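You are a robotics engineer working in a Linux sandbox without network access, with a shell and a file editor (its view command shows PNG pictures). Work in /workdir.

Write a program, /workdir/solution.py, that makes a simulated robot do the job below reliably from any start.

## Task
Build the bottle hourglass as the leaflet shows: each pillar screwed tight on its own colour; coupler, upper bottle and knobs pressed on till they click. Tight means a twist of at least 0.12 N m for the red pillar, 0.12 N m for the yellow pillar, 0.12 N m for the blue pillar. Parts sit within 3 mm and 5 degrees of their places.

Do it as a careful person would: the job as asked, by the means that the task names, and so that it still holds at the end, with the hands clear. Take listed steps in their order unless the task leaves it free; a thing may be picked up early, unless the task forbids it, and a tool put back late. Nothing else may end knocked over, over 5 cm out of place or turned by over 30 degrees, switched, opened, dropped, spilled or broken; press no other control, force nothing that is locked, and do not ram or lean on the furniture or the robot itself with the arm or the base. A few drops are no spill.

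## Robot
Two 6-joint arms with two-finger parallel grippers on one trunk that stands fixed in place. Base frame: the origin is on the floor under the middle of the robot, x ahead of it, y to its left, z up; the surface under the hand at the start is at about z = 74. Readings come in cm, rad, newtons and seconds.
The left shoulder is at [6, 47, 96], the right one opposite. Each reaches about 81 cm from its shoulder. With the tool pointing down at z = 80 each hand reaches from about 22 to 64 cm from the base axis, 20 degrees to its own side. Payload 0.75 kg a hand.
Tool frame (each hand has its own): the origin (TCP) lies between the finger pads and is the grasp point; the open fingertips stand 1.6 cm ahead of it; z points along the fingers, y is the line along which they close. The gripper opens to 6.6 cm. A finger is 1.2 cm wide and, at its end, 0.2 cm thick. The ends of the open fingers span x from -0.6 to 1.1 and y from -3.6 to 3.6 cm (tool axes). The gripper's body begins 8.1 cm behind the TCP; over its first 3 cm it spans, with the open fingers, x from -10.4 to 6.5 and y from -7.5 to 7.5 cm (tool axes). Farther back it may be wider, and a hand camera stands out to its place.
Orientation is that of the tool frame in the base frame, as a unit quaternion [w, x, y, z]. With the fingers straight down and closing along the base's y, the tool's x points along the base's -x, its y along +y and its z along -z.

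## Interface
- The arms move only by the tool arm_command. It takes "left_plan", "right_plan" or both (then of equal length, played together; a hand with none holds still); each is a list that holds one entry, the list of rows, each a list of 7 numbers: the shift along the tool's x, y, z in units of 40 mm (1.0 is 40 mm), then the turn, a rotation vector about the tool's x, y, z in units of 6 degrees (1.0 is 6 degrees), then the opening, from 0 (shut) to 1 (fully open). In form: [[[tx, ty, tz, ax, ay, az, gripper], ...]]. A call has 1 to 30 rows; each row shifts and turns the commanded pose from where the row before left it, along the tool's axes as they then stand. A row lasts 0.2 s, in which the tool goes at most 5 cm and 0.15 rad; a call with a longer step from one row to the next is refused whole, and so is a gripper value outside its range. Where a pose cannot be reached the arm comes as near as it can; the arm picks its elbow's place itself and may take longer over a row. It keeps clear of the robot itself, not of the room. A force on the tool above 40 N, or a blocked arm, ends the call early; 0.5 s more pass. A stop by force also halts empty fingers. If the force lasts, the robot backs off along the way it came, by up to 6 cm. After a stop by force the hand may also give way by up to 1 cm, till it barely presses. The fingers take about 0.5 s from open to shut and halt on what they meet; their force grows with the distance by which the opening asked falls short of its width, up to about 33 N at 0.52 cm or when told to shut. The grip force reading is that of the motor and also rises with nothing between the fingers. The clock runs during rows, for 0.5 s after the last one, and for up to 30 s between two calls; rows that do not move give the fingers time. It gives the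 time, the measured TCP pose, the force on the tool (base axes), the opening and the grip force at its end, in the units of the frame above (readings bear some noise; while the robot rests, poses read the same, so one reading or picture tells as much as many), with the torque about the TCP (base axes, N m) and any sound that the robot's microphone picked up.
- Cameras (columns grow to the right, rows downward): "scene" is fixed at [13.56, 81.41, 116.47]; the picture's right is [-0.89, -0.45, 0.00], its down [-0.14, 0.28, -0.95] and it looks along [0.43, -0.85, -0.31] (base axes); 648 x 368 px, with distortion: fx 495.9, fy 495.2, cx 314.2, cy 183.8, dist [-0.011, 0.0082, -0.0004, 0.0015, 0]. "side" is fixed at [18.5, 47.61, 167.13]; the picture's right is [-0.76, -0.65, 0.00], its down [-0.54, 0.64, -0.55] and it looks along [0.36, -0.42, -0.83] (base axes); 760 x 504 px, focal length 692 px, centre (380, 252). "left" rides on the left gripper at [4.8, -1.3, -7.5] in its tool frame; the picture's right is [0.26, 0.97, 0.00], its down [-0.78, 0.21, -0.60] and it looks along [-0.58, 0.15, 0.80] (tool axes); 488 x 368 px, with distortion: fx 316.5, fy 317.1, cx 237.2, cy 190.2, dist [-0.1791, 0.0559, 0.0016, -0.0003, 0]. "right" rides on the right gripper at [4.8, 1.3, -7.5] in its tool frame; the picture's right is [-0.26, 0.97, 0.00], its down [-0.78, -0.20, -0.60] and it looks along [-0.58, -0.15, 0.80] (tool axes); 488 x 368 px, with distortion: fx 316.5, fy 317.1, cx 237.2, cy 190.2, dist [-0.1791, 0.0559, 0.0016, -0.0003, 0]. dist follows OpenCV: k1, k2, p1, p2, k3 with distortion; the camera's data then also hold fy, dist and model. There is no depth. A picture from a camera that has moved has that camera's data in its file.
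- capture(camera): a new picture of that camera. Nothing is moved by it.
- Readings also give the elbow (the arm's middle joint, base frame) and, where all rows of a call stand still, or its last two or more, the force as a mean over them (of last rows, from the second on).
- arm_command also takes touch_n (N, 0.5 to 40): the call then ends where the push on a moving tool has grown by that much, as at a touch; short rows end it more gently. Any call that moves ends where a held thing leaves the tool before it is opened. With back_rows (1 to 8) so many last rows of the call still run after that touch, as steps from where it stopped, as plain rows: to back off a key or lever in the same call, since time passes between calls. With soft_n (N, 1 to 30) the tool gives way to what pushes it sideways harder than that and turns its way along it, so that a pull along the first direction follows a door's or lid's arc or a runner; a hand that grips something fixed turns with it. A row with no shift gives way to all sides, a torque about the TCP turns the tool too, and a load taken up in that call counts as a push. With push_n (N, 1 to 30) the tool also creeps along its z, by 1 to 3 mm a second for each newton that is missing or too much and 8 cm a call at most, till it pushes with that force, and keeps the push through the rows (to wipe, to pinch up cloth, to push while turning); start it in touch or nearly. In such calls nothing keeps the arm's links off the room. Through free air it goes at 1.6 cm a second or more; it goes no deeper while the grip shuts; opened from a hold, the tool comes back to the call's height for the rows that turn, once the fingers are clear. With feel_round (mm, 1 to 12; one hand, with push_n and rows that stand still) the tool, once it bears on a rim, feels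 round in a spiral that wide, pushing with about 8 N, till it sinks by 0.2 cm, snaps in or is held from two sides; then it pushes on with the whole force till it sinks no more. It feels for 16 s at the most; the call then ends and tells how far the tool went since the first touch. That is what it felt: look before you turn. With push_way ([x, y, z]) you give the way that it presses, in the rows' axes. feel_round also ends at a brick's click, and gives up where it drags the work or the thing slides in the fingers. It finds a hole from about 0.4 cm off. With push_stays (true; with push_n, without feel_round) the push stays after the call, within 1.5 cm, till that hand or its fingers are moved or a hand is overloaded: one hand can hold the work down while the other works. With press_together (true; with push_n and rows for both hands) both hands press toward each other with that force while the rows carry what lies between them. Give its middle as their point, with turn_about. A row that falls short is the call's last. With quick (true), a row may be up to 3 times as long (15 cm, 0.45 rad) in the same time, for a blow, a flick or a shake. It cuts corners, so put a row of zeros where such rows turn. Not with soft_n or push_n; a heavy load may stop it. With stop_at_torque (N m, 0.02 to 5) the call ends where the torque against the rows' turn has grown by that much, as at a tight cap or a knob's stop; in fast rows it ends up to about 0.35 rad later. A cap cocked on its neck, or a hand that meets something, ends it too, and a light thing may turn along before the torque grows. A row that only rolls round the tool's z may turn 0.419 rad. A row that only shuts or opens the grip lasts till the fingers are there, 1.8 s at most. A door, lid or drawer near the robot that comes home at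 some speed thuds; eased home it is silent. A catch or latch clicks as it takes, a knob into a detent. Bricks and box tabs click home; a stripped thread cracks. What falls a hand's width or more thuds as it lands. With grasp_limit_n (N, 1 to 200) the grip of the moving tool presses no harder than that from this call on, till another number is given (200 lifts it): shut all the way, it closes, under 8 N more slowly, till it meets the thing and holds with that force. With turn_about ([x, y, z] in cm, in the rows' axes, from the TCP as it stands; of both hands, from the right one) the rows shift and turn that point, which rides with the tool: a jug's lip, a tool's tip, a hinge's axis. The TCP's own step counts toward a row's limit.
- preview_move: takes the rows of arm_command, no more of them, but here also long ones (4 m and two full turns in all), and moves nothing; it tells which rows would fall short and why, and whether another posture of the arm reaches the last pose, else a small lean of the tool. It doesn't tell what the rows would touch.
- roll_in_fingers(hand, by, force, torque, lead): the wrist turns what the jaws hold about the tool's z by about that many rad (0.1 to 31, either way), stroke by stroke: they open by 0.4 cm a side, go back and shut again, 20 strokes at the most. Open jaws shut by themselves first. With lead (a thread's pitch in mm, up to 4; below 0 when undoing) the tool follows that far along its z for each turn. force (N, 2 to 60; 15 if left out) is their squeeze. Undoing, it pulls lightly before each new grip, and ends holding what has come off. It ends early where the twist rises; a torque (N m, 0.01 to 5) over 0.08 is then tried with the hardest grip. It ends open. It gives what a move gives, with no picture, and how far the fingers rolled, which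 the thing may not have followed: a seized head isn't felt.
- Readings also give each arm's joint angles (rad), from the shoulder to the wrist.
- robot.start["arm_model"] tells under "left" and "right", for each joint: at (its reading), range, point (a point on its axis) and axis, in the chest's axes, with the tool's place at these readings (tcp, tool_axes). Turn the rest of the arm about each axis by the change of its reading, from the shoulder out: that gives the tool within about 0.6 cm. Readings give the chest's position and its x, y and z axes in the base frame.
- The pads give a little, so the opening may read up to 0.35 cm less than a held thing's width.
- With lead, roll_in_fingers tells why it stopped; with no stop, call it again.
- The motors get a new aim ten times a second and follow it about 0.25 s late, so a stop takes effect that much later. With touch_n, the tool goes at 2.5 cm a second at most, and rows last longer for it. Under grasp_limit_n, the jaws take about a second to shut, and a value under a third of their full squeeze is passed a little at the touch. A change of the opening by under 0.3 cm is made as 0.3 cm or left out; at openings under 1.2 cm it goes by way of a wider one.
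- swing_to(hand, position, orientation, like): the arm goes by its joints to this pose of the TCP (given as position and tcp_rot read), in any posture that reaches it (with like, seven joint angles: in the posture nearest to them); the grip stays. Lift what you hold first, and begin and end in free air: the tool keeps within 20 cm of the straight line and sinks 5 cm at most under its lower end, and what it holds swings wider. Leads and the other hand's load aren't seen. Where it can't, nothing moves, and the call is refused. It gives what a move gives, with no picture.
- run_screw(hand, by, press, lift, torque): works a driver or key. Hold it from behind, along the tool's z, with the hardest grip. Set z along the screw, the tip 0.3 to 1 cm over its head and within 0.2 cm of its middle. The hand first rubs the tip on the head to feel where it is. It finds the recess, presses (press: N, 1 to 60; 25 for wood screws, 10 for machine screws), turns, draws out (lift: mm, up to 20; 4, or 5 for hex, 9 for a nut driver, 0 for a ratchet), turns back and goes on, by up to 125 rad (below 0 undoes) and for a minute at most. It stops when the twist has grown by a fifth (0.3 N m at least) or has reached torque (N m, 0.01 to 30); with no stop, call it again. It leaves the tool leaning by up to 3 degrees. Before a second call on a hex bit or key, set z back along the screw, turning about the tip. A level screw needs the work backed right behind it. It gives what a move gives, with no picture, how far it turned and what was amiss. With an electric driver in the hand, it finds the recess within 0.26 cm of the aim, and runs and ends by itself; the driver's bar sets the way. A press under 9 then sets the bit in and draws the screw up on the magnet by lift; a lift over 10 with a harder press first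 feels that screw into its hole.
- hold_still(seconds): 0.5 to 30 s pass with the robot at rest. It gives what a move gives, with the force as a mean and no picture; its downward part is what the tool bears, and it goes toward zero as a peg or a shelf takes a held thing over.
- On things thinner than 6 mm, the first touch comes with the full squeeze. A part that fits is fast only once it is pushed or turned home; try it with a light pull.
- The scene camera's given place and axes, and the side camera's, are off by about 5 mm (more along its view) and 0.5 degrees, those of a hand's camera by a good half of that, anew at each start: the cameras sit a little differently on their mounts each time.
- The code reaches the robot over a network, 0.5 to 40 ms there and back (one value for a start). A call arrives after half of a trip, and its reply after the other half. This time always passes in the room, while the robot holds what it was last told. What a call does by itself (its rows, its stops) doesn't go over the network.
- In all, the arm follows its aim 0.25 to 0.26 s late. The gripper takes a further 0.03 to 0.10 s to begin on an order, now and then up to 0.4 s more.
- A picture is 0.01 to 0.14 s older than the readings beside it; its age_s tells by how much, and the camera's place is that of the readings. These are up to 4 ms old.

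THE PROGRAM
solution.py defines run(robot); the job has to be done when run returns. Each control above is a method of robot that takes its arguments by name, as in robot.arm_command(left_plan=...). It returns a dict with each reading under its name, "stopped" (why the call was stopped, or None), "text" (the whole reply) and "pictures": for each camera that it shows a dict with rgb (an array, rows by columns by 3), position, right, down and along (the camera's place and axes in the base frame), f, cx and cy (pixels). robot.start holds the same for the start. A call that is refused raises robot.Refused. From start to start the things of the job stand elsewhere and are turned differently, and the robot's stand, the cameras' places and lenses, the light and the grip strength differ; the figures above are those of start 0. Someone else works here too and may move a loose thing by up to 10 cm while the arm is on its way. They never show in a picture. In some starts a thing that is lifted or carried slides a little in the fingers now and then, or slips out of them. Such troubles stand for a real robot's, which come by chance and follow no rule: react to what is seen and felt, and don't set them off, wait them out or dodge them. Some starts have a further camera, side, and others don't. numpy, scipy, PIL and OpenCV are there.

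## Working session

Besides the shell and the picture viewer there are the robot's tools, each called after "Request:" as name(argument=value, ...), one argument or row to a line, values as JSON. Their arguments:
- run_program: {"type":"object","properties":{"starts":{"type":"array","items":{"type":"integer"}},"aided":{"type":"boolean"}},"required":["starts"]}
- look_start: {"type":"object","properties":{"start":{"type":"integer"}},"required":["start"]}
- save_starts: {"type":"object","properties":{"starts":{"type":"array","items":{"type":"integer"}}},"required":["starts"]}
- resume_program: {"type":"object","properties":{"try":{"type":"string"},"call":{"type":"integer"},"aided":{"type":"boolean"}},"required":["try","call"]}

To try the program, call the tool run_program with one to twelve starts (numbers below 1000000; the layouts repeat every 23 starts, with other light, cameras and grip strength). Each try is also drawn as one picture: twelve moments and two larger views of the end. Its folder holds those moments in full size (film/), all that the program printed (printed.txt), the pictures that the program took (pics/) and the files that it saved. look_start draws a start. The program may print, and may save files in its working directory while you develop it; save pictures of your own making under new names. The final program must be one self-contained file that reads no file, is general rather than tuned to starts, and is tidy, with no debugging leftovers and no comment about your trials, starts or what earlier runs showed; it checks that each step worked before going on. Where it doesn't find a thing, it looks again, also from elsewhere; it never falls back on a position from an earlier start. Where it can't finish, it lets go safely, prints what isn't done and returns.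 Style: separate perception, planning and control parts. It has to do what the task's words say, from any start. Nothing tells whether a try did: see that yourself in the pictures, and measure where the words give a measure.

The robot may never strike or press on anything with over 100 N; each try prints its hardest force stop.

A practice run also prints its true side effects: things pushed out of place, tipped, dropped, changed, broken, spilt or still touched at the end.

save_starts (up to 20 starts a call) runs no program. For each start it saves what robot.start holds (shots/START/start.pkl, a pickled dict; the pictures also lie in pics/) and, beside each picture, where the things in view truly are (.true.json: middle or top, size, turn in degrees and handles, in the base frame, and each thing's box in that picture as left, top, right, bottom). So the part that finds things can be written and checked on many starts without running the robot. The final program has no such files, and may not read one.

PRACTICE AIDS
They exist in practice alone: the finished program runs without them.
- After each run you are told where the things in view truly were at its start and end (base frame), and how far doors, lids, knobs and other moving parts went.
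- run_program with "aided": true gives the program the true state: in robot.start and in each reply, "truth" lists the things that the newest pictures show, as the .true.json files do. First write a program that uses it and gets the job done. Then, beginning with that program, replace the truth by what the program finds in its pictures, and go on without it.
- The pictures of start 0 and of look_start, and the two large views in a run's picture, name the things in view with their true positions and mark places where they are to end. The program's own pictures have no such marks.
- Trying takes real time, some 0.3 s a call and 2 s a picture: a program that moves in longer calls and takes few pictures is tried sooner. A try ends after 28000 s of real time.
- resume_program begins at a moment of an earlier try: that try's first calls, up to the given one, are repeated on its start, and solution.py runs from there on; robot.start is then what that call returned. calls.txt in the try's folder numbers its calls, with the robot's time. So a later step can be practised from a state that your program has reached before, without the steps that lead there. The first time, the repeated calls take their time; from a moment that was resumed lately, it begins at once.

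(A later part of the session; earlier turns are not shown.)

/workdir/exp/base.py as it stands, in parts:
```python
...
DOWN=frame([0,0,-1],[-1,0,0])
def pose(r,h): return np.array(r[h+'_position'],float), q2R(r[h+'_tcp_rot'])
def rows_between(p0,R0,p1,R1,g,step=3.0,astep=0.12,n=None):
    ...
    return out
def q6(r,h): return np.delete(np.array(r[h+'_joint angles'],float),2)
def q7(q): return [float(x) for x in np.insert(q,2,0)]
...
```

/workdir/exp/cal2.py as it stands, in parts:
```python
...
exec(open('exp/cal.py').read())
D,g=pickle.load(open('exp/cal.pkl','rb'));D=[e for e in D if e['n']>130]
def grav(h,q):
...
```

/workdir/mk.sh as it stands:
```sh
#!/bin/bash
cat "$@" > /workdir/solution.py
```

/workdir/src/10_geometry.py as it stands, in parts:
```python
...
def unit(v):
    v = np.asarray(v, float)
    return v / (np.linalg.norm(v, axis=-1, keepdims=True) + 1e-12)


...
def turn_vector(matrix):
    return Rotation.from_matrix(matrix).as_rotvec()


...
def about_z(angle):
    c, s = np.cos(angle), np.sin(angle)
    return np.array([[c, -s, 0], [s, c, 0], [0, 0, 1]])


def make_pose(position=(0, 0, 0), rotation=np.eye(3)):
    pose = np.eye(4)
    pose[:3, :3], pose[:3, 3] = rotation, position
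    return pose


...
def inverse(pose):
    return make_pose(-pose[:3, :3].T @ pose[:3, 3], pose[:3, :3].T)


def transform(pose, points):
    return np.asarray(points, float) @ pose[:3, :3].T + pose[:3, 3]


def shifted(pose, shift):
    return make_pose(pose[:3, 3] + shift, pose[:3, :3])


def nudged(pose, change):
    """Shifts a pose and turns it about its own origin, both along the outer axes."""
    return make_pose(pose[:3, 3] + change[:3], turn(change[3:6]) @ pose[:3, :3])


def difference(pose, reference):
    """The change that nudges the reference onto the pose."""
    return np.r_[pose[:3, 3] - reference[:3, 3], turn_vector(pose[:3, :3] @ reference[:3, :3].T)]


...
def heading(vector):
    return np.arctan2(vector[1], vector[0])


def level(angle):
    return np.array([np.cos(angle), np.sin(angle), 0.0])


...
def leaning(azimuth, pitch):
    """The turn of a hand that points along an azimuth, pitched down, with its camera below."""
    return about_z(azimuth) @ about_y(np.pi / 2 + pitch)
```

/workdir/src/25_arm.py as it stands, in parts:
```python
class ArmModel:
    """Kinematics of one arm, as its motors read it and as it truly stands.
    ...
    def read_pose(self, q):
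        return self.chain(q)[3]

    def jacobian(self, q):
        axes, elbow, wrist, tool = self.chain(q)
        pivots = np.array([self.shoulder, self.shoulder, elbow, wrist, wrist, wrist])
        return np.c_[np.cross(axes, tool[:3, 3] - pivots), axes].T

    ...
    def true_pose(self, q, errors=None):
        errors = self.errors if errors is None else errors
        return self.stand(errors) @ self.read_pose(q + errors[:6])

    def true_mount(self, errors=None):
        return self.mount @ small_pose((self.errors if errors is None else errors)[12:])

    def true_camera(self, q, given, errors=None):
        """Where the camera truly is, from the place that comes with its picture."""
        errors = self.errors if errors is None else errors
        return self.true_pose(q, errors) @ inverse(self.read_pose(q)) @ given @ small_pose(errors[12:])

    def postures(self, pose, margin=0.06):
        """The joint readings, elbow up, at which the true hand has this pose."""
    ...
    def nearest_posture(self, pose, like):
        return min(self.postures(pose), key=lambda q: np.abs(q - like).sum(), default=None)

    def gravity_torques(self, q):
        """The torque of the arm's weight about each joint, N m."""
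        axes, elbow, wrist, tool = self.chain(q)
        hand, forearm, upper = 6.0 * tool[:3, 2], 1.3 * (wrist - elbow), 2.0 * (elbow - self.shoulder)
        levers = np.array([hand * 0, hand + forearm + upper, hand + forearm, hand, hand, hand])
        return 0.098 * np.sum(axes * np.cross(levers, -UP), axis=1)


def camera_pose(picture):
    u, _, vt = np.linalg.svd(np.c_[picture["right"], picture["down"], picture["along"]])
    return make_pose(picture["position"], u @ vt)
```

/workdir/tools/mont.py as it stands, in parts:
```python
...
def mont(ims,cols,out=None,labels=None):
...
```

```bash
cd /workdir && cat > exp/lib.py <<'EOF'
import glob,pickle,sys,json,os,time
for _f in sorted(glob.glob('/workdir/src/[0-8]*.py')): exec(compile(open(_f).read(),_f,'exec'))
np.set_printoptions(precision=2,suppress=True,linewidth=200)
sys.path.insert(0,'/workdir/tools'); from mont import mont
def load_start(s): return pickle.load(open(f'/workdir/shots/{s}/start.pkl','rb'))
EOF
cat > exp/cal3.py <<'EOF'
exec(open('exp/lib.py').read())
D,g=pickle.load(open('exp/cal.pkl','rb'));D=[e for e in D if e['n']>130]
out={}
for s in (0,1,23):
    st=load_start(s);A={h:ArmModel(h,st) for h in('left','right')};E=[e for e in D if e['s']==s]
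    for e in E:
        h=e['h'];e['q']=np.delete(np.array(e['r'][h+'_joint angles']),2)
    e=E[5];h=e['h']
    print(A[h].read_pose(e['q'])[:3,3],e['r'][h+'_position'],e['r'][h+'_tcp_rot'],e['r'][h+'_joint angles'],e['pic']['position'],e['pic']['right'],A[h].upper,A[h].fore,A[h].hand,A[h].crank)
    def f(x,raw=False):
        F=make_pose(E[0]['foot']+[x[0],x[1],0],about_z(x[2]+np.radians(E[0]['yaw']+90)));o=[]
        for e in E:
            W=A[e['h']].true_camera(e['q'],camera_pose(e['pic']),x[3:].reshape(2,18)[int(e['h']=='right')])@e['T']
            o.append(difference(W,F)*[1,1,1,25,25,25])
        o=np.array(o)
        return o if raw else np.r_[o.ravel()/0.05,x[:2]/0.04,x[2]/0.006,x[3:]/np.tile(ArmModel.ERROR_SPREAD,2)]
    r=least_squares(f,np.zeros(39),loss='soft_l1',f_scale=3);o=f(r.x,True);print(s,len(E),o.std(0),r.x[:3])
    out[s]=dict(left=r.x[3:21].round(5).tolist(),right=r.x[21:].round(5).tolist())
    for h in out[s]: v=np.array(out[s][h]);print(h,np.degrees(v[:6]),v[6:9],np.degrees(v[9:12]),v[12:15],np.degrees(v[15:]))
open('exp/errs.py','w').write('KNOWN='+repr(out)+'\n')
EOF
python3 exp/cal3.py; python3 -c "
import pickle
s=pickle.load(open('/workdir/shots/0/start.pkl','rb'));print({k:v for k,v in s.items() if k not in('pictures','text')});print({k:v for k,v in s['pictures']['left'].items() if k!='rgb'})"
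```

```text
[ 33.58 -12.74  88.24] [33.58, -12.75, 88.26] [0.102, -0.434, 0.893, 0.063] [0.88, 0.269, 0.0, 1.852, 0.042, 0.785, -0.052] [ 28.72 -17.09  94.37] [-0.61  0.79  0.08] 30.591041172212492 29.99938332699524 19.975249685548363 0.19605277623177686
0 58 [0.03 0.02 0.02 0.03 0.04 0.03] [0.   0.04 0.01]
left [-0.47 -0.11 -0.3   0.04  2.49  1.51] [ 0.35 -0.16 -0.17] [-0.15  0.25  0.03] [-0.05  0.05  0.04] [ 0.06 -0.09 -0.08]
right [-0.29  0.39 -0.12  2.64 -2.5  -0.23] [-0.46 -0.64  0.03] [ 0.34 -0.21 -0.02] [ 0.05 -0.05  0.29] [0.   0.04 0.04]
[ 44.61 -13.15  88.81] [44.62, -13.18, 88.87] [-0.029, 0.73, -0.682, -0.027] [0.696, 0.592, 0.0, 1.278, 0.065, 1.223, -0.965] [ 43.72 -18.6   95.89] [-0.98  0.19  0.02] 30.587884856589874 30.004514660297374 19.974456187841508 0.1958678128585963
1 31 [0.01 0.02 0.02 0.03 0.02 0.02] [-0.03 -0.02 -0.01]
left [-0.63  0.07 -0.    2.37  0.09 -3.2 ] [ 0.06  0.34 -0.17] [-0.37 -0.05  0.04] [ 0.22 -0.25 -0.44] [-0.11  0.15  0.12]
right [-0.83 -0.26  0.01  2.08  2.44 -1.28] [ 0.55 -0.06  0.01] [ 0.1   0.31 -0.05] [ 0.2  -0.15 -0.28] [0.15 0.23 0.13]
[ 33.28 -12.58  88.29] [33.32, -12.57, 88.26] [0.102, -0.437, 0.891, 0.065] [0.885, 0.265, 0.0, 1.857, 0.049, 0.78, -0.058] [ 28.47 -17.01  94.34] [-0.61  0.79  0.09] 30.582297166825125 30.00550282864795 19.975349809202342 0.1958164221955303
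23 58 [0.03 0.03 0.03 0.04 0.05 0.03] [0.   0.04 0.01]
left [-0.48  0.03 -0.36  0.05  2.46  1.6 ] [ 0.32 -0.15 -0.09] [-0.25  0.27  0.03] [0.14 0.01 0.27] [-0.06  0.05 -0.  ]
right [-0.35  0.41 -0.12  2.64 -2.5   0.03] [-0.48 -0.62  0.08] [ 0.34 -0.17 -0.02] [ 0.09 -0.23 -0.19] [-0.33 -0.16 -0.11]
{'stopped': None, 't': 0.0, 'left_position': [31.19, 16.72, 106.84], 'left_tcp_rot': [-0.005, 0.001, 1.0, 0.008], 'left_wrist_force': [0.2, 0.1, 0.8], 'left_wrist_torque': [0.0, 0.03, 0.02], 'left_grip_width': 6.59, 'left_gripper_force': 0.1, 'left_joint angles': [0.878, 0.131, 0.0, 1.379, 0.0, 1.651, 0.874], 'left_elbow': [12.31, 39.39, 125.0], 'right_position': [27.02, -10.28, 106.43], 'right_tcp_rot': [-0.005, -0.002, 1.0, -0.009], 'right_wrist_force': [1.3, -0.1, 0.1], 'right_wrist_torque': [-0.02, 0.02, 0.01], 'right_grip_width': 6.59, 'right_gripper_force': 0.1, 'right_joint angles': [1.051, 0.239, 0.0, 1.243, 0.0, 1.682, 1.045], 'right_elbow': [12.4, -35.8, 123.72], 'chest position': [0.03, 0.0, 96.0], 'chest axes': [[1.0, 0.0, 0.0], [0.0, 1.0, 0.0], [0.0, 0.0, 1.0]], 'arm_model': {'left': {'at': [0.8772, 0.13107, 0.0, 1.37829, -0.00052, 1.65126, 0.87371], 'range': [[-3.05433, 3.05433], [-1.81514, 1.22173], [0.0, 0.0], [0.03491, 3.10669], [-3.05433, 3.05433], [-1.8326, 2.19911], [-3.05433, 3.05433]], 'point': [[6.0, 47.0, -4.8], [6.0, 47.0, 0.0], [6.0, 47.0, 0.0], [12.28, 39.44, 28.96], [25.04, 24.09, 30.19], [31.43, 16.42, 30.8], [31.3, 16.58, 20.33]], 'axis': [[0.0, 0.0, -1.0], [0.7689, 0.6393, 0.0], [0.0, 0.0, 0.0], [0.7689, 0.6393, 0.0], [-0.6381, 0.7675, -0.0613], [0.7689, 0.6393, 0.0004], [0.0119, -0.015, 0.9998]], 'slides': [False, False, False, False, False, False, False], 'tcp': [31.2, 16.72, 10.83], 'tool_axes': [[-0.9999, 0.0025, 0.0111], [0.0027, 0.9999, 0.0149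], [-0.0111, 0.015, -0.9998]]}, 'right': {'at': [1.05069, 0.23911, 0.0, 1.24285, 0.00087, 1.68232, 1.0458], 'range': [[-3.05433, 3.05433], [-1.81514, 1.22173], [0.0, 0.0], [0.03491, 3.10669], [-3.05433, 3.05433], [-1.8326, 2.19911], [-3.05433, 3.05433]], 'point': [[6.0, -47.0, -4.81], [6.0, -47.0, 0.0], [6.0, -47.0, 0.0], [12.41, -35.81, 27.74], [22.31, -18.53, 29.51], [27.26, -9.88, 30.4], [27.13, -10.08, 19.93]], 'axis': [[0.0, 0.0, 1.0], [-0.8678, 0.4969, 0.0], [0.0, 0.0, 0.0], [-0.8678, 0.4969, 0.0], [0.495, 0.8644, 0.0887], [-0.8678, 0.4969, 0.0008], [-0.012, -0.0193, -0.9997]], 'slides': [False, False, False, False, False, False, False], 'tcp': [27.02, -10.27, 10.43], 'tool_axes': [[-0.9999, -0.0041, 0.0113], [-0.0044, 0.9998, -0.0192], [-0.0112, -0.0193, -0.9998]]}}}
{'position': array([ 26.45,  15.28, 114.42]), 'right': array([-0.252 ,  0.9676,  0.0163]), 'down': array([0.7833, 0.194 , 0.5905]), 'along': array([ 0.5683,  0.1615, -0.8069]), 'f': 316.5, 'cx': 237.2, 'cy': 190.2, 'fy': 317.1, 'dist': array([-0.1791,  0.0559,  0.0016, -0.0003,  0.    ]), 'model': 'radial', 'age_s': 0.113}
```

```bash
cd /workdir && cat > exp/hand0.py <<'EOF'

np.set_printoptions(precision=2,suppress=True,linewidth=200)
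import pickle
SAG=np.array([0,2.94,2.56,6,6,0])*1e-3
FA=np.array([4.4,2.5,3.0,2.7,2.3,4.5])*1e-3
FB=np.array([0,1.44,1.3,1.4,1.4,0])*1e-3
LOG=[]
def clean(r): return {k:v for k,v in r.items() if k not in('pictures',)}
class H:
    def __init__(s,robot,name,errors):
        s.robot=robot;s.name=name;s.arm=ArmModel(name,robot.start);s.arm.errors=np.array(errors);s.g=1.0
        s.trim=np.zeros((3,6));s.way=np.zeros(6,int);s.read(robot.start);s.qc=s.q-SAG*s.arm.gravity_torques(s.q);s.goal=s.q
    def read(s,r):
        q=np.delete(np.array(r[s.name+'_joint angles'],float),2);J=s.arm.jacobian(q)[:3]
        s.q=q+J.T@np.linalg.solve(J@J.T+np.eye(3)*30,np.array(r[s.name+'_position'])-s.arm.read_pose(q)[:3,3]);s.r=r
        s.width=r[s.name+'_grip_width'];s.pose=s.arm.true_pose(s.q)
    def log(s,kind,**k): LOG.append(dict(kind=kind,h=s.name,q=s.q,qc=s.qc.copy(),way=s.way.copy(),pose=s.pose,r=clean(s.r),**k))
    def ff(s,q,way):
        t=s.arm.gravity_torques(q);return q-SAG*t+way*(FA+FB*abs(t))+s.trim[way+1,np.arange(6)]
    def best(s,pose):
        return min(s.arm.postures(pose),key=lambda q:abs(q[3])+0.3*abs(q[5]),default=None)
    def swing(s,pose,q=None):
        q=s.best(pose) if q is None else q
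        s.way=np.sign(q-s.q).astype(int);qc=s.ff(q,s.way);P=s.arm.read_pose(qc);x=Rotation.from_matrix(P[:3,:3]).as_quat()
        s.read(s.robot.swing_to(hand=s.name,position=P[:3,3].tolist(),orientation=np.roll(x,1).tolist(),like=np.insert(qc,2,0).tolist()));s.qc=qc;s.goal=q;s.log('swing')
    def rows(s,qcs):
        out=[];P=s.arm.read_pose(s.qc)
        for qc in qcs:
            N=s.arm.read_pose(qc);D=inverse(P)@N;out.append(np.r_[D[:3,3]/4,turn_vector(D[:3,:3])/(6*DEG),s.g].tolist());P=N
        s.qc=qcs[-1];return out
    def send(s,rows,kind='rows',**o):
        for i in range(0,len(rows),30):
            s.read(s.robot.arm_command(**{s.name+'_plan':[rows[i:i+30]]},**o));s.log(kind)
            if s.r['stopped']: print('stopped',s.r['stopped']);break
    def line_cmds(s,pose,step=2.5,astep=0.1,extra=None):
        P0=s.arm.true_pose(s.goal);d=difference(pose,P0);n=int(np.ceil(max(np.linalg.norm(d[:3])/step,np.linalg.norm(d[3:])/astep,1)))
        q=s.goal;qcs=[]
        for i in range(1,n+1):
            qn=s.arm.nearest_posture(nudged(P0,d*i/n),q);dq=qn-(q if i>1 else s.q);s.way=np.where(abs(dq)>4e-4,np.sign(dq),s.way).astype(int);q=qn
            qcs.append(s.ff(q,s.way)+(0 if extra is None else extra(q)))
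        s.goal=q;return qcs
    def line(s,pose,step=2.5,astep=0.1,extra=None,kind='line',**o):
        s.send(s.rows(s.line_cmds(pose,step,astep,extra)),kind,**o)
    def settle(s,tol=0.06,n=4):
        T=s.arm.true_pose(s.goal);errs=[]
        for i in range(n+1):
            e=s.goal-s.q;d=difference(T,s.pose);errs.append(round(float(np.linalg.norm(d[:3])),2))
            if (errs[-1]<tol and np.linalg.norm(d[3:])<0.008) or i==n: break
            s.trim[s.way+1,np.arange(6)]+=e*0.8
            s.way=np.where(abs(e)>7e-4,np.sign(e),s.way).astype(int)
            s.send(s.rows([s.ff(s.goal,s.way)]),'settle')
        return errs
    def grip(s,w,n=3,**o):
        s.g=float(np.clip(w/6.6,0,1));s.send([[0,0,0,0,0,0,s.g]]*n,'grip',**o)
    def lean(s,p,pitch,daz=0,roll=0):
        p=np.array(p,float);return make_pose(p,leaning(heading(p-s.arm.shoulder)+daz*DEG,pitch*DEG)@about_z(roll*DEG))
    def lookpose(s,eye,target):
        z=unit(np.array(target,float)-eye);d=unit(UP-z*(UP@z));return make_pose(eye,np.c_[np.cross(d,z),d,z])@inverse(s.arm.true_mount())
    def snap(s,tag='',other=None):
        r=s.robot.capture(camera=s.name);p=r['pictures'][s.name];s.truth={t['name']+str(i if t['name'] in('brass collar','ball knob','cork cup') else ''):t for i,t in enumerate(r.get('truth',[]))}
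        s.log('pic',tag=tag,pic=p,cam=s.arm.true_camera(s.q,camera_pose(p)),truth=r.get('truth'),other=other and other.pose);return s.truth
def save(): pickle.dump(LOG,open('log.pkl','wb'))
def run(robot):
    L=H(robot,'left',KNOWN[START]['left']);R=H(robot,'right',KNOWN[START]['right'])
    try: job(robot,L,R)
    finally: save()
EOF
cat > exp/e4.py <<'EOF'
START=0
def job(robot,L,R):
    # finger hull: left hand vertical, right camera looks level at it
    R.swing(R.lean([28,-40,105],60))
    p=np.array([34,2,92.]);az=heading(p-R.arm.shoulder)
    eye=p-level(az)*24+[0,0,6]
    L.swing(make_pose(p,leaning(az-np.pi/2,np.pi/2)));print(L.settle())
    R.swing(R.lookpose(eye,p+[0,0,6]));print(R.settle())
    for yaw in (-90,-135,-180):
        L.line(make_pose(p,leaning(az+yaw*DEG,np.pi/2)));print(L.settle())
        for w in (6.6,0):
            L.grip(w);R.snap('hull',L)
    R.swing(R.lean([28,-40,105],60))
    # stiffness
    for p,pitch,daz in (([30,20,76.5],88,0),([30,20,76.5],45,0),([34,5,76.5],70,30)):
        T=L.lean(p,pitch,daz);L.swing(shifted(T,[0,0,6]));L.line(T);print(L.settle())
        for k in range(7):
            L.line(shifted(T,[0,0,-0.5*(k+1)]),kind='press')
            if L.r['stopped'] or L.r['left_wrist_force'][2]>26: break
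        z=-0.5*(k+1)
        for d in ([1,0,0],[0,1,0],[-1,0,0],[0,-1,0]): L.line(shifted(T,np.array(d)*1.0+[0,0,z]),kind='press')
        L.line(shifted(T,[0,0,8]))
    L.swing(L.lean([28,40,105],60))
    # drag the foot
    R.grip(3)
    f=np.array([48.5,-2,76.2]);T=R.lean(f+[0,0,1.6],65)
    R.swing(shifted(T,[0,0,6]));R.line(shifted(T,[0,0,0.4]));print(R.settle());print(R.snap()['hourglass foot'])
    for dz,d in ((-0.8,[-2,0,0]),(-1.5,[-4,0,0]),(-2.2,[-6,0,0])):
        R.line(shifted(R.arm.true_pose(R.goal),[0,0,T[2,3]+dz-R.arm.true_pose(R.goal)[2,3]]),kind='drag')
        R.line(shifted(T,np.array(d)+[0,0,dz]),step=0.5,kind='drag');t=R.snap().get('hourglass foot');print(dz,R.pose[:3,3],R.r['right_wrist_force'],t and (t['centre'],t['yaw']))
    R.line(shifted(R.pose,[0,0,8]));R.snap()
EOF
./mk.sh src/00* src/10* src/25* exp/errs.py exp/hand0.py exp/e4.py
```

```text
(no output)
```

Request:
run_program(
  starts=[0],
  aided=true,
)

```text
start 0: the program ran to its end; ended at 87 s after 96 calls; force stops 4, the hardest at 51 N; side effects: none; picture: runs/007_start0/film.png
truly, at the start (base frame, cm): hourglass foot middle [48.5, -2.0, 75.1], turned -175.0 degrees; brass collar middle [55.7, 34.2, 75.0], turned -33.0 degrees; brass collar middle [52.1, 29.6, 75.0], turned 156.0 degrees; brass collar middle [59.3, 28.3, 75.0], turned 40.0 degrees; three-armed yoke middle [51.6, 18.5, 76.0], turned 90.0 degrees; cork cup middle [56.2, -39.0, 75.7], turned 158.0 degrees; cork cup middle [44.2, -34.7, 75.7], turned -88.0 degrees; sand-filled mini bottle middle [58.0, -21.0, 79.1], turned -74.0 degrees; red pillar middle [65.0, 24.0, 86.0], turned -90.0 degrees; ball knob middle [60.5, 20.6, 75.7], turned -84.0 degrees; yellow pillar middle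 [65.0, 16.0, 86.0], turned -90.0 degrees; ball knob middle [39.0, 24.1, 75.1], turned 58.0 degrees; blue pillar middle [65.0, 32.0, 86.0], turned -90.0 degrees; ball knob middle [64.8, 38.4, 75.1], turned -118.0 degrees; neck coupler middle [64.7, -35.6, 76.1], turned -172.0 degrees; empty mini bottle middle [60.6, -29.7, 79.1], turned -83.0 degrees
truly, at the end (base frame, cm): hourglass foot middle [48.1, -2.1, 75.1], turned -175.0 degrees; brass collar middle [55.7, 34.2, 75.0], turned -33.0 degrees; brass collar middle [52.1, 29.6, 75.0], turned 156.0 degrees; brass collar middle [59.3, 28.3, 75.0], turned 40.0 degrees; three-armed yoke middle [51.6, 18.5, 76.0], turned 90.0 degrees; cork cup middle [56.2, -39.0, 75.7], turned 158.0 degrees; cork cup middle [44.2, -34.7, 75.7], turned -88.0 degrees; sand-filled mini bottle middle [58.0, -21.0, 79.1], turned -74.0 degrees; red pillar middle [65.0, 24.0, 86.0], turned -90.0 degrees; ball knob middle [60.5, 20.6, 75.7], turned -84.0 degrees; yellow pillar middle [65.0, 16.0, 86.0], turned -90.0 degrees; ball knob middle [39.0, 24.1, 75.1], turned 58.0 degrees; blue pillar middle [65.0, 32.0, 86.0], turned -90.0 degrees; ball knob middle [64.8, 38.4, 75.1], turned -118.0 degrees; empty mini bottle middle [60.6, -29.7, 79.1], turned -83.0 degrees; hourglass bottles tray middle [53.2, -27.4, 76.1], turned -88.0 degrees
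[0.14, 0.2, 0.17, 0.25, 0.08]
[0.12, 0.13, 0.05]
[0.14, 0.22, 0.16, 0.08, 0.14]
[0.16, 0.15, 0.03]
[0.08, 0.06, 0.04]
[0.22, 0.05]
stopped stopped in row 1 (left hand): the force on the tool passed its limit at 40 N (the readings are from after the stop); the commanded pose is now the measured one
[0.27, 0.15, 0.17, 0.1, 0.23]
stopped stopped in row 1 (left hand): the force on the tool passed its limit at 51 N (the readings are from after the stop); the commanded pose is now the measured one
stopped stopped in row 1 (left hand): the force on the tool passed its limit at 40 N (the readings are from after the stop); the commanded pose is now the measured one
[0.21, 0.11, 0.38, 0.12, 0.15]
stopped stopped in row 1 (left hand): the force on the tool passed its limit at 44 N (the readings are from after the stop); the commanded pose is now the measured one
[0.25, 0.16, 0.14, 0.18, 0.17]
{'name': 'hourglass foot', 'centre': [48.5, -2.0, 75.1], 'size': [15.4, 15.6, 2.2], 'yaw': -175.0, 'tilt': 0, 'foot_top_z': [74.0, 76.2]}
-0.8 [47.42 -1.97 78.13] [9.4, 7.8, 0.8] ([48.3, -2.1, 75.1], -175.0)
-1.5 [46.13 -1.89 78.13] [8.0, 6.3, 4.6] ([48.3, -2.1, 75.1], -175.0)
-2.2 [44.66 -1.86 78.16] [10.3, 6.2, 7.5] ([48.2, -2.1, 75.1], -175.0)
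```

```bash
cd /workdir && cat > exp/a4.py <<'EOF'
exec(open('exp/lib.py').read())
LOG=pickle.load(open('runs/007_start0/log.pkl','rb'))
for i,e in enumerate(LOG):
    h=e['h'];r=e['r']
    if e['kind'] in('press','drag'): print(i,e['kind'],e['pose'][:3,3],(e['q']-e['qc'])*1e3,r[h+'_wrist_force'],r[h+'_wrist_torque'],'S' if r['stopped'] else '')
print([e['r']['text'] for e in LOG if e['r']['stopped']][0])
ims=[e['pic']['rgb'][::-1,::-1,::-1] for e in LOG if e['kind']=='pic' and e['tag']=='hull']
mont(ims,3,'v/a.png')
EOF
python3 exp/a4.py
```

```text
36 press [29.97 20.1  75.92] [ 1.81  3.61 13.23 -1.13  4.79  4.  ] [-4.7, 3.1, 2.8] [0.07, 0.07, 0.0] 
37 press [29.95 20.04 75.49] [-4.38  3.33  9.4   3.15 11.62 -7.18] [-4.4, 7.0, 5.4] [0.01, -0.02, 0.03] 
38 press [29.97 20.04 75.48] [ -4.69 -10.31   9.15   3.26  25.28  -8.55] [-5.5, 8.8, 21.0] [0.48, 0.35, 0.04] 
39 press [29.98 20.05 75.46] [ -4.97 -24.39   9.34   3.4   39.4   -8.75] [-10.3, 15.3, 33.2] [0.64, 0.51, 0.03] 
40 press [30.17 20.13 75.47] [ 15.69 -34.21  31.35   4.84  30.72   9.96] [-9.4, 8.3, 21.6] [0.16, 0.12, -0.01] S
41 press [29.39 20.82 75.5 ] [ 18.73 -35.61  19.55   0.36  15.44  19.57] [6.3, -6.4, 0.7] [0.07, 0.11, -0.03] 
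42 press [27.92 20.05 75.51] [ 19.98 -38.24  34.06  -1.82  30.87  14.77] [-0.3, 2.5, 0.9] [-0.03, -0.03, -0.07] 
43 press [28.62 19.15 75.51] [ 29.3  -42.8   46.85   0.56  12.68  19.23] [-4.4, 4.3, 2.9] [-0.06, -0.08, 0.02] 
51 press [29.9  20.09 75.99] [ 2.74  2.18 10.44  7.71  5.82 -4.09] [-1.5, 2.8, 4.4] [0.04, -0.04, 0.0] 
52 press [29.88 19.93 75.64] [ 3.6  -3.32  8.65 -1.85 11.26  0.55] [-7.6, 7.3, 15.8] [0.29, 0.21, -0.05] 
53 press [29.91 19.9  75.62] [  4.21 -15.63  17.26 -13.32  -1.37   2.21] [-11.3, 11.5, 24.7] [0.35, 0.3, -0.11] 
54 press [29.89 19.92 75.63] [  3.26 -32.86  26.92 -16.57  -4.55   3.84] [-2.5, 2.5, 2.6] [0.01, -0.04, 0.03] S
55 press [29.95 19.93 75.64] [ 16.04 -41.97  44.96 -18.85  -6.62   7.  ] [-13.1, 9.5, 13.3] [0.1, 0.04, 0.04] 
56 press [29.88 20.86 75.69] [  2.2  -37.15  16.07 -22.32   1.17   2.67] [1.6, -2.4, 3.0] [0.02, 0.11, 0.0] 
57 press [29.38 20.48 75.64] [-22.81 -36.95  29.33 -27.73  -4.49   1.56] [-0.2, 3.6, 1.9] [-0.08, -0.03, 0.02] 
58 press [29.71 20.1  75.74] [-16.81 -51.87  57.17 -22.15  -3.36   0.14] [1.0, -1.4, 0.9] [0.11, 0.15, -0.01] S
66 press [33.99  5.03 75.99] [-1.56  8.94 15.67 -8.9   3.18 11.99] [-3.5, 6.2, 3.5] [0.11, 0.06, 0.02] 
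67 press [33.94  4.93 75.69] [ 4.52  4.55 14.87 -5.6   4.44  9.99] [-6.5, 9.0, 6.5] [-0.01, 0.04, -0.01] 
68 press [33.97  4.9  75.69] [ 4.83 -5.06 11.12  3.68 19.72 -0.65] [-10.0, 14.7, 17.4] [0.12, 0.17, -0.08] 
69 press [33.99  4.89 75.68] [  5.95 -16.25  12.14  10.69  29.44 -10.94] [-13.0, 16.6, 24.9] [0.41, 0.3, -0.06] 
70 press [34.02  4.82 75.67] [  8.26 -26.74  12.49   6.43  38.18  -7.94] [-12.6, 16.0, 30.6] [0.79, 0.42, 0.09] 
71 press [34.11  4.67 75.74] [ 26.66 -36.01  30.66 -12.68  32.37  27.27] [1.8, -3.5, -0.8] [0.13, 0.02, 0.02] S
72 press [33.37  5.71 75.7 ] [ 22.99 -34.66  15.07  -9.93  31.03  20.87] [5.5, -8.2, -0.9] [-0.06, -0.01, 0.0] 
73 press [31.75  4.69 75.94] [ 30.54 -44.22  36.17 -18.41  39.81  28.99] [-3.0, 7.0, 3.3] [-0.05, -0.07, -0.09] 
74 press [32.85  3.78 75.91] [ 31.14 -43.26  38.64 -14.65  35.51  32.48] [-2.8, 8.0, 2.7] [-0.12, 0.0, 0.01] 
85 drag [48.7  -1.59 78.12] [ 4.22 -2.64  4.81 -0.43 17.3  -3.46] [-11.7, -11.5, 11.6] [-0.26, 0.27, 0.06] 
86 drag [47.42 -1.97 78.13] [-19.33  23.91  -7.06   4.08  -1.55 -13.55] [9.4, 7.8, 0.8] [-0.1, 0.0, 0.07] 
88 drag [47.44 -1.79 78.13] [-16.41 -17.    -3.37  -2.67  -1.88  -6.07] [-1.5, -4.9, 16.4] [-0.12, 0.23, 0.08] 
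89 drag [46.13 -1.89 78.13] [-26.28  17.14 -16.85  -5.65  -4.8   -5.34] [8.0, 6.3, 4.6] [0.08, -0.04, 0.06] 
91 drag [46.12 -1.8  78.15] [-24.44 -24.44 -13.85  -9.47   2.5    0.45] [-5.6, -11.7, 19.8] [0.0, -0.07, -0.01] 
92 drag [44.66 -1.86 78.16] [-34.93   5.77 -22.31   1.85  -0.64 -17.92] [10.3, 6.2, 7.5] [-0.06, -0.13, 0.07] 
t: 37.9
left_position: [30.08, 19.69, 75.55]
left_tcp_rot: [0.031, 0.424, 0.905, -0.014]
left_wrist_force: [-9.4, 8.3, 21.6]
left_wrist_torque: [0.16, 0.12, -0.01]
left_grip_width: 0.0
left_gripper_force: 0.1
left_joint angles: [0.848, 0.45, 0.0, 2.101, 0.0, 0.524, -0.028]
left_elbow: [18.2, 33.21, 120.4]
right_position: [27.93, -40.25, 104.66]
right_tcp_rot: [0.241, -0.151, 0.958, 0.014]
right_wrist_force: [1.4, 1.2, 1.0]
right_wrist_torque: [-0.07, 0.02, -0.05]
right_grip_width: 6.59
right_gripper_force: 0.1
right_joint angles: [0.356, -0.759, 0.0, 2.316, -0.073, 1.105, 0.059]
right_elbow: [-9.3, -52.7, 121.79]
left joints allow a turn about the tool's z of: [2.967, -2.967]
chest position: [-0.0, 0.0, 96.0]
chest axes: [[1.0, 0.0, 0.0004], [0.0, 1.0, 0.0], [-0.0004, 0.0, 1.0]]
stops so far: 1, the hardest at 40 N
stopped in row 1 (left hand): the force on the tool passed its limit at 40 N (the readings are from after the stop); the commanded pose is now the measured one
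```

View /workdir/v/a.png

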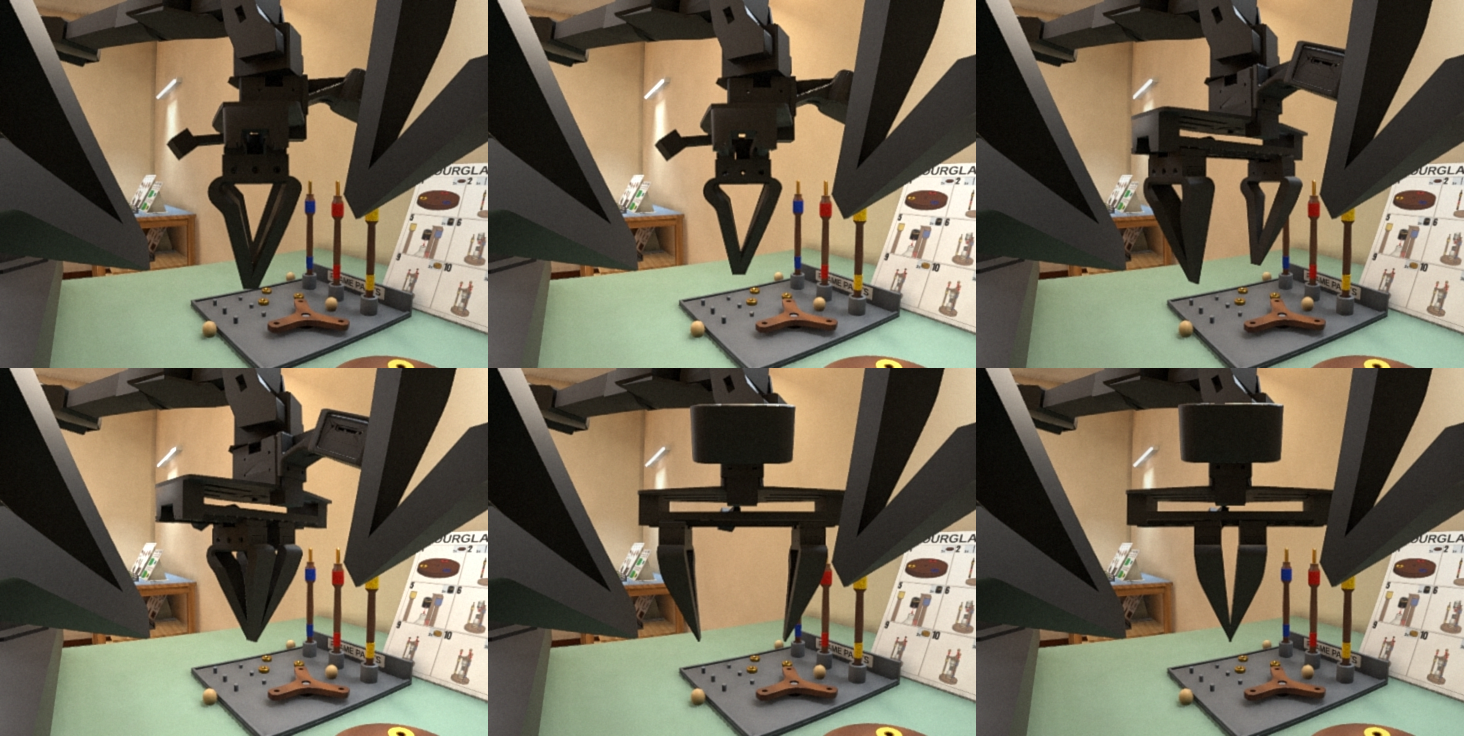

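```bash
cd /workdir && cat >> exp/lib.py <<'EOF'
def proj(pic,Pc):
    x=Pc[...,0]/Pc[...,2];y=Pc[...,1]/Pc[...,2];k1,k2,p1,p2,_=pic.get('dist',np.zeros(5));r=x*x+y*y;f=1+k1*r+k2*r*r
    return np.stack([pic['f']*(x*f+2*p1*x*y+p2*(r+2*x*x))+pic['cx'],pic.get('fy',pic['f'])*(y*f+p1*(r+2*y*y)+2*p2*x*y)+pic['cy']],-1)
def plane(pic,C,o,ex,ey,xr,yr,ppc,step=1,gamma=0.65):
    xs=np.arange(xr[0],xr[1],1/ppc);ys=np.arange(yr[1],yr[0],-1/ppc);P=o+xs[None,:,None]*ex+ys[:,None,None]*ey
    Pc=transform(inverse(C),P);uv=proj(pic,Pc).astype(np.float32);uv[(np.hypot(Pc[...,0],Pc[...,1])>1.3*Pc[...,2])]=-9
    im=cv2.remap(np.ascontiguousarray(pic['rgb'][...,::-1]),uv[...,0],uv[...,1],cv2.INTER_CUBIC);im=(255*(im/255.)**gamma).astype(np.uint8);ov=im.copy()
    for x in np.arange(np.ceil(xr[0]/step)*step,xr[1],step):
        u=int(round((x-xr[0])*ppc));cv2.line(ov,(u,0),(u,2000),(255,255,0),1);cv2.putText(im,'%g'%x,(u+2,12),0,0.35,(0,0,255),1)
    for y in np.arange(np.ceil(yr[0]/step)*step,yr[1],step):
        u=int(round((yr[1]-y)*ppc));cv2.line(ov,(0,u),(2000,u),(255,255,0),1);cv2.putText(im,'%g'%y,(2,u-2),0,0.35,(0,0,255),1)
    return cv2.addWeighted(im,0.75,ov,0.25,0)
EOF
cat > exp/a4.py <<'EOF'
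exec(open('exp/lib.py').read())
LOG=pickle.load(open('runs/007_start0/log.pkl','rb'))
P=[e for e in LOG if e['kind']=='pic' and e['tag']=='hull']
e=P[1];T=e['other'];print(transform(inverse(T),e['cam'][:3,3]));a=plane(e['pic'],e['cam'],T[:3,3]+T[:3,1]*np.sign(transform(inverse(T),e['cam'][:3,3])[1])*0.8,T[:3,0],-T[:3,2],(-12,8),(-2.5,20),34)
e=P[5];T=e['other'];print(transform(inverse(T),e['cam'][:3,3]));b=plane(e['pic'],e['cam'],T[:3,3]-T[:3,0]*1.0,T[:3,1],-T[:3,2],(-10,10),(-2.5,20),34)
cv2.imwrite('v/a.png',np.hstack([a,b]))
arm=ArmModel('left',load_start(0))
for i,e in enumerate(LOG[:36]):
    if e['kind'] in('settle','swing','line') and e['h']=='left':
        print(i,e['kind'],e['way'],'dqc',(e['qc']-pc)*1e3 if e['kind']=='settle' else '','dq',(e['q']-pq)*1e3 if e['kind']=='settle' else '','lag',(e['q']-e['qc'])*1e3);pc,pq=e['qc'],e['q']
EOF
python3 exp/a4.py
```

```text
[  0.1  -24.06  -6.05]
[-24.24  -0.02  -6.14]
1 swing [ 1  1 -1 -1 -1 -1] dqc  dq  lag [-1.58 10.6  15.52  1.81  7.27  3.55]
2 settle [-1  1  1  1 -1  1] dqc [-8.8  -0.51 15.89  5.41 -3.85  9.  ] dq [ -0.85   1.71   3.2   -0.31 -11.67   0.  ] lag [ 6.37 12.82  2.83 -3.91 -0.56 -5.45]
3 settle [-1 -1 -1  1  1  1] dqc [ -1.58 -28.42 -14.16   0.98   8.51   0.76] dq [-3.77 -2.44 -3.27 -0.29 13.98  5.  ] lag [ 4.18 38.8  13.72 -5.18  4.91 -1.21]
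4 settle [ 1 -1  1  1 -1 -1] dqc [ 8.12  0.07 13.33  1.21 -3.02 -9.  ] dq [ 0.31 -3.16 -0.3   2.85 -3.19 -4.  ] lag [-3.63 35.56  0.09 -3.55  4.74  3.79]
5 settle [ 1  1  1 -1 -1 -1] dqc [ 1.19 26.47  2.03 -6.87 -3.14 -0.04] dq [-0.65  0.32  8.15  1.76 -7.02 -1.  ] lag [-5.47  9.41  6.21  5.09  0.85  2.84]
9 line [ 1  1 -1 -1  1  1] dqc  dq  lag [-3.58 11.44 12.55 -1.95  4.08 -1.96]
10 settle [1 1 1 1 1 1] dqc [ 0.19  0.73 13.57  5.8  -0.47 -0.04] dq [ 0.6   1.43  7.46  7.48 -5.7   2.  ] lag [-3.17 12.13  6.44 -0.27 -1.16  0.08]
11 settle [ 1  1 -1 -1  1 -1] dqc [ -0.28  -0.41 -12.28  -2.65   4.09  -5.76] dq [ 0.03 -1.24 -1.17  0.01  3.46 -3.  ] lag [-2.86 11.3  17.55  2.39 -1.79  2.84]
12 settle [ 1  1 -1 -1  1  1] dqc [-0.31  0.58 -3.74 -2.84  1.32  4.12] dq [ 0.88  0.79 -7.42 -6.68  5.23  0.  ] lag [-1.67 11.5  13.87 -1.45  2.12 -1.28]
13 settle [-1  1  1  1 -1  1] dqc [-7.48 -0.05 11.34  2.66 -5.41  0.76] dq [-0.93  0.49 -1.43  0.4  -3.72  0.  ] lag [ 4.88 12.04  1.1  -3.71  3.8  -2.04]
18 line [-1 -1  1  1 -1 -1] dqc  dq  lag [ 2.71 33.85  7.59 -3.77  2.3   3.48]
19 settle [ 1  1 -1  1  1 -1] dqc [ 6.47 24.72 -9.15  2.23  2.55 -0.36] dq [-1.14  0.3   0.19  3.58 -2.97 -3.  ] lag [-4.9   9.42 16.93 -2.43 -3.23  0.84]
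20 settle [ 1  1 -1 -1  1  1] dqc [ 2.38  1.65 -2.01 -2.39  3.7   4.48] dq [ 2.16  3.4  -5.21  0.06  8.61  0.  ] lag [-5.12 11.17 13.73  0.02  1.68 -3.64]
25 line [ 1 -1  1 -1 -1 -1] dqc  dq  lag [-3.52 35.4   5.33 -0.12  1.55  5.19]
26 settle [-1 -1  1 -1  1 -1] dqc [-7.38 -0.87  1.44 -0.56  4.93 -3.08] dq [-0.11 -0.53  0.21 -0.04  1.45 -7.  ] lag [ 3.75 35.74  4.1   0.4  -1.93  1.27]
27 settle [-1 -1  1 -1  1  1] dqc [-0.54 -0.44  1.27 -0.53 -0.3   5.52] dq [-1.35  0.11 -0.6   0.24  3.4  -2.  ] lag [ 2.95 36.29  2.23  1.17  1.77 -6.24]
33 swing [-1 -1  1  1 -1  1] dqc  dq  lag [  1.69  27.26  -4.41   2.48   8.52 -11.29]
34 line [ 1  1  1 -1 -1  1] dqc  dq  lag [-2.19  2.08 -1.   -5.66  8.88  1.17]
35 settle [-1  1  1  1 -1 -1] dqc [-7.29  3.08  2.77  2.85 -5.57 -2.99] dq [ -0.95   4.12   5.64   1.73 -11.91   0.  ] lag [ 4.15  3.12  1.88 -6.77  2.53  4.17]
```

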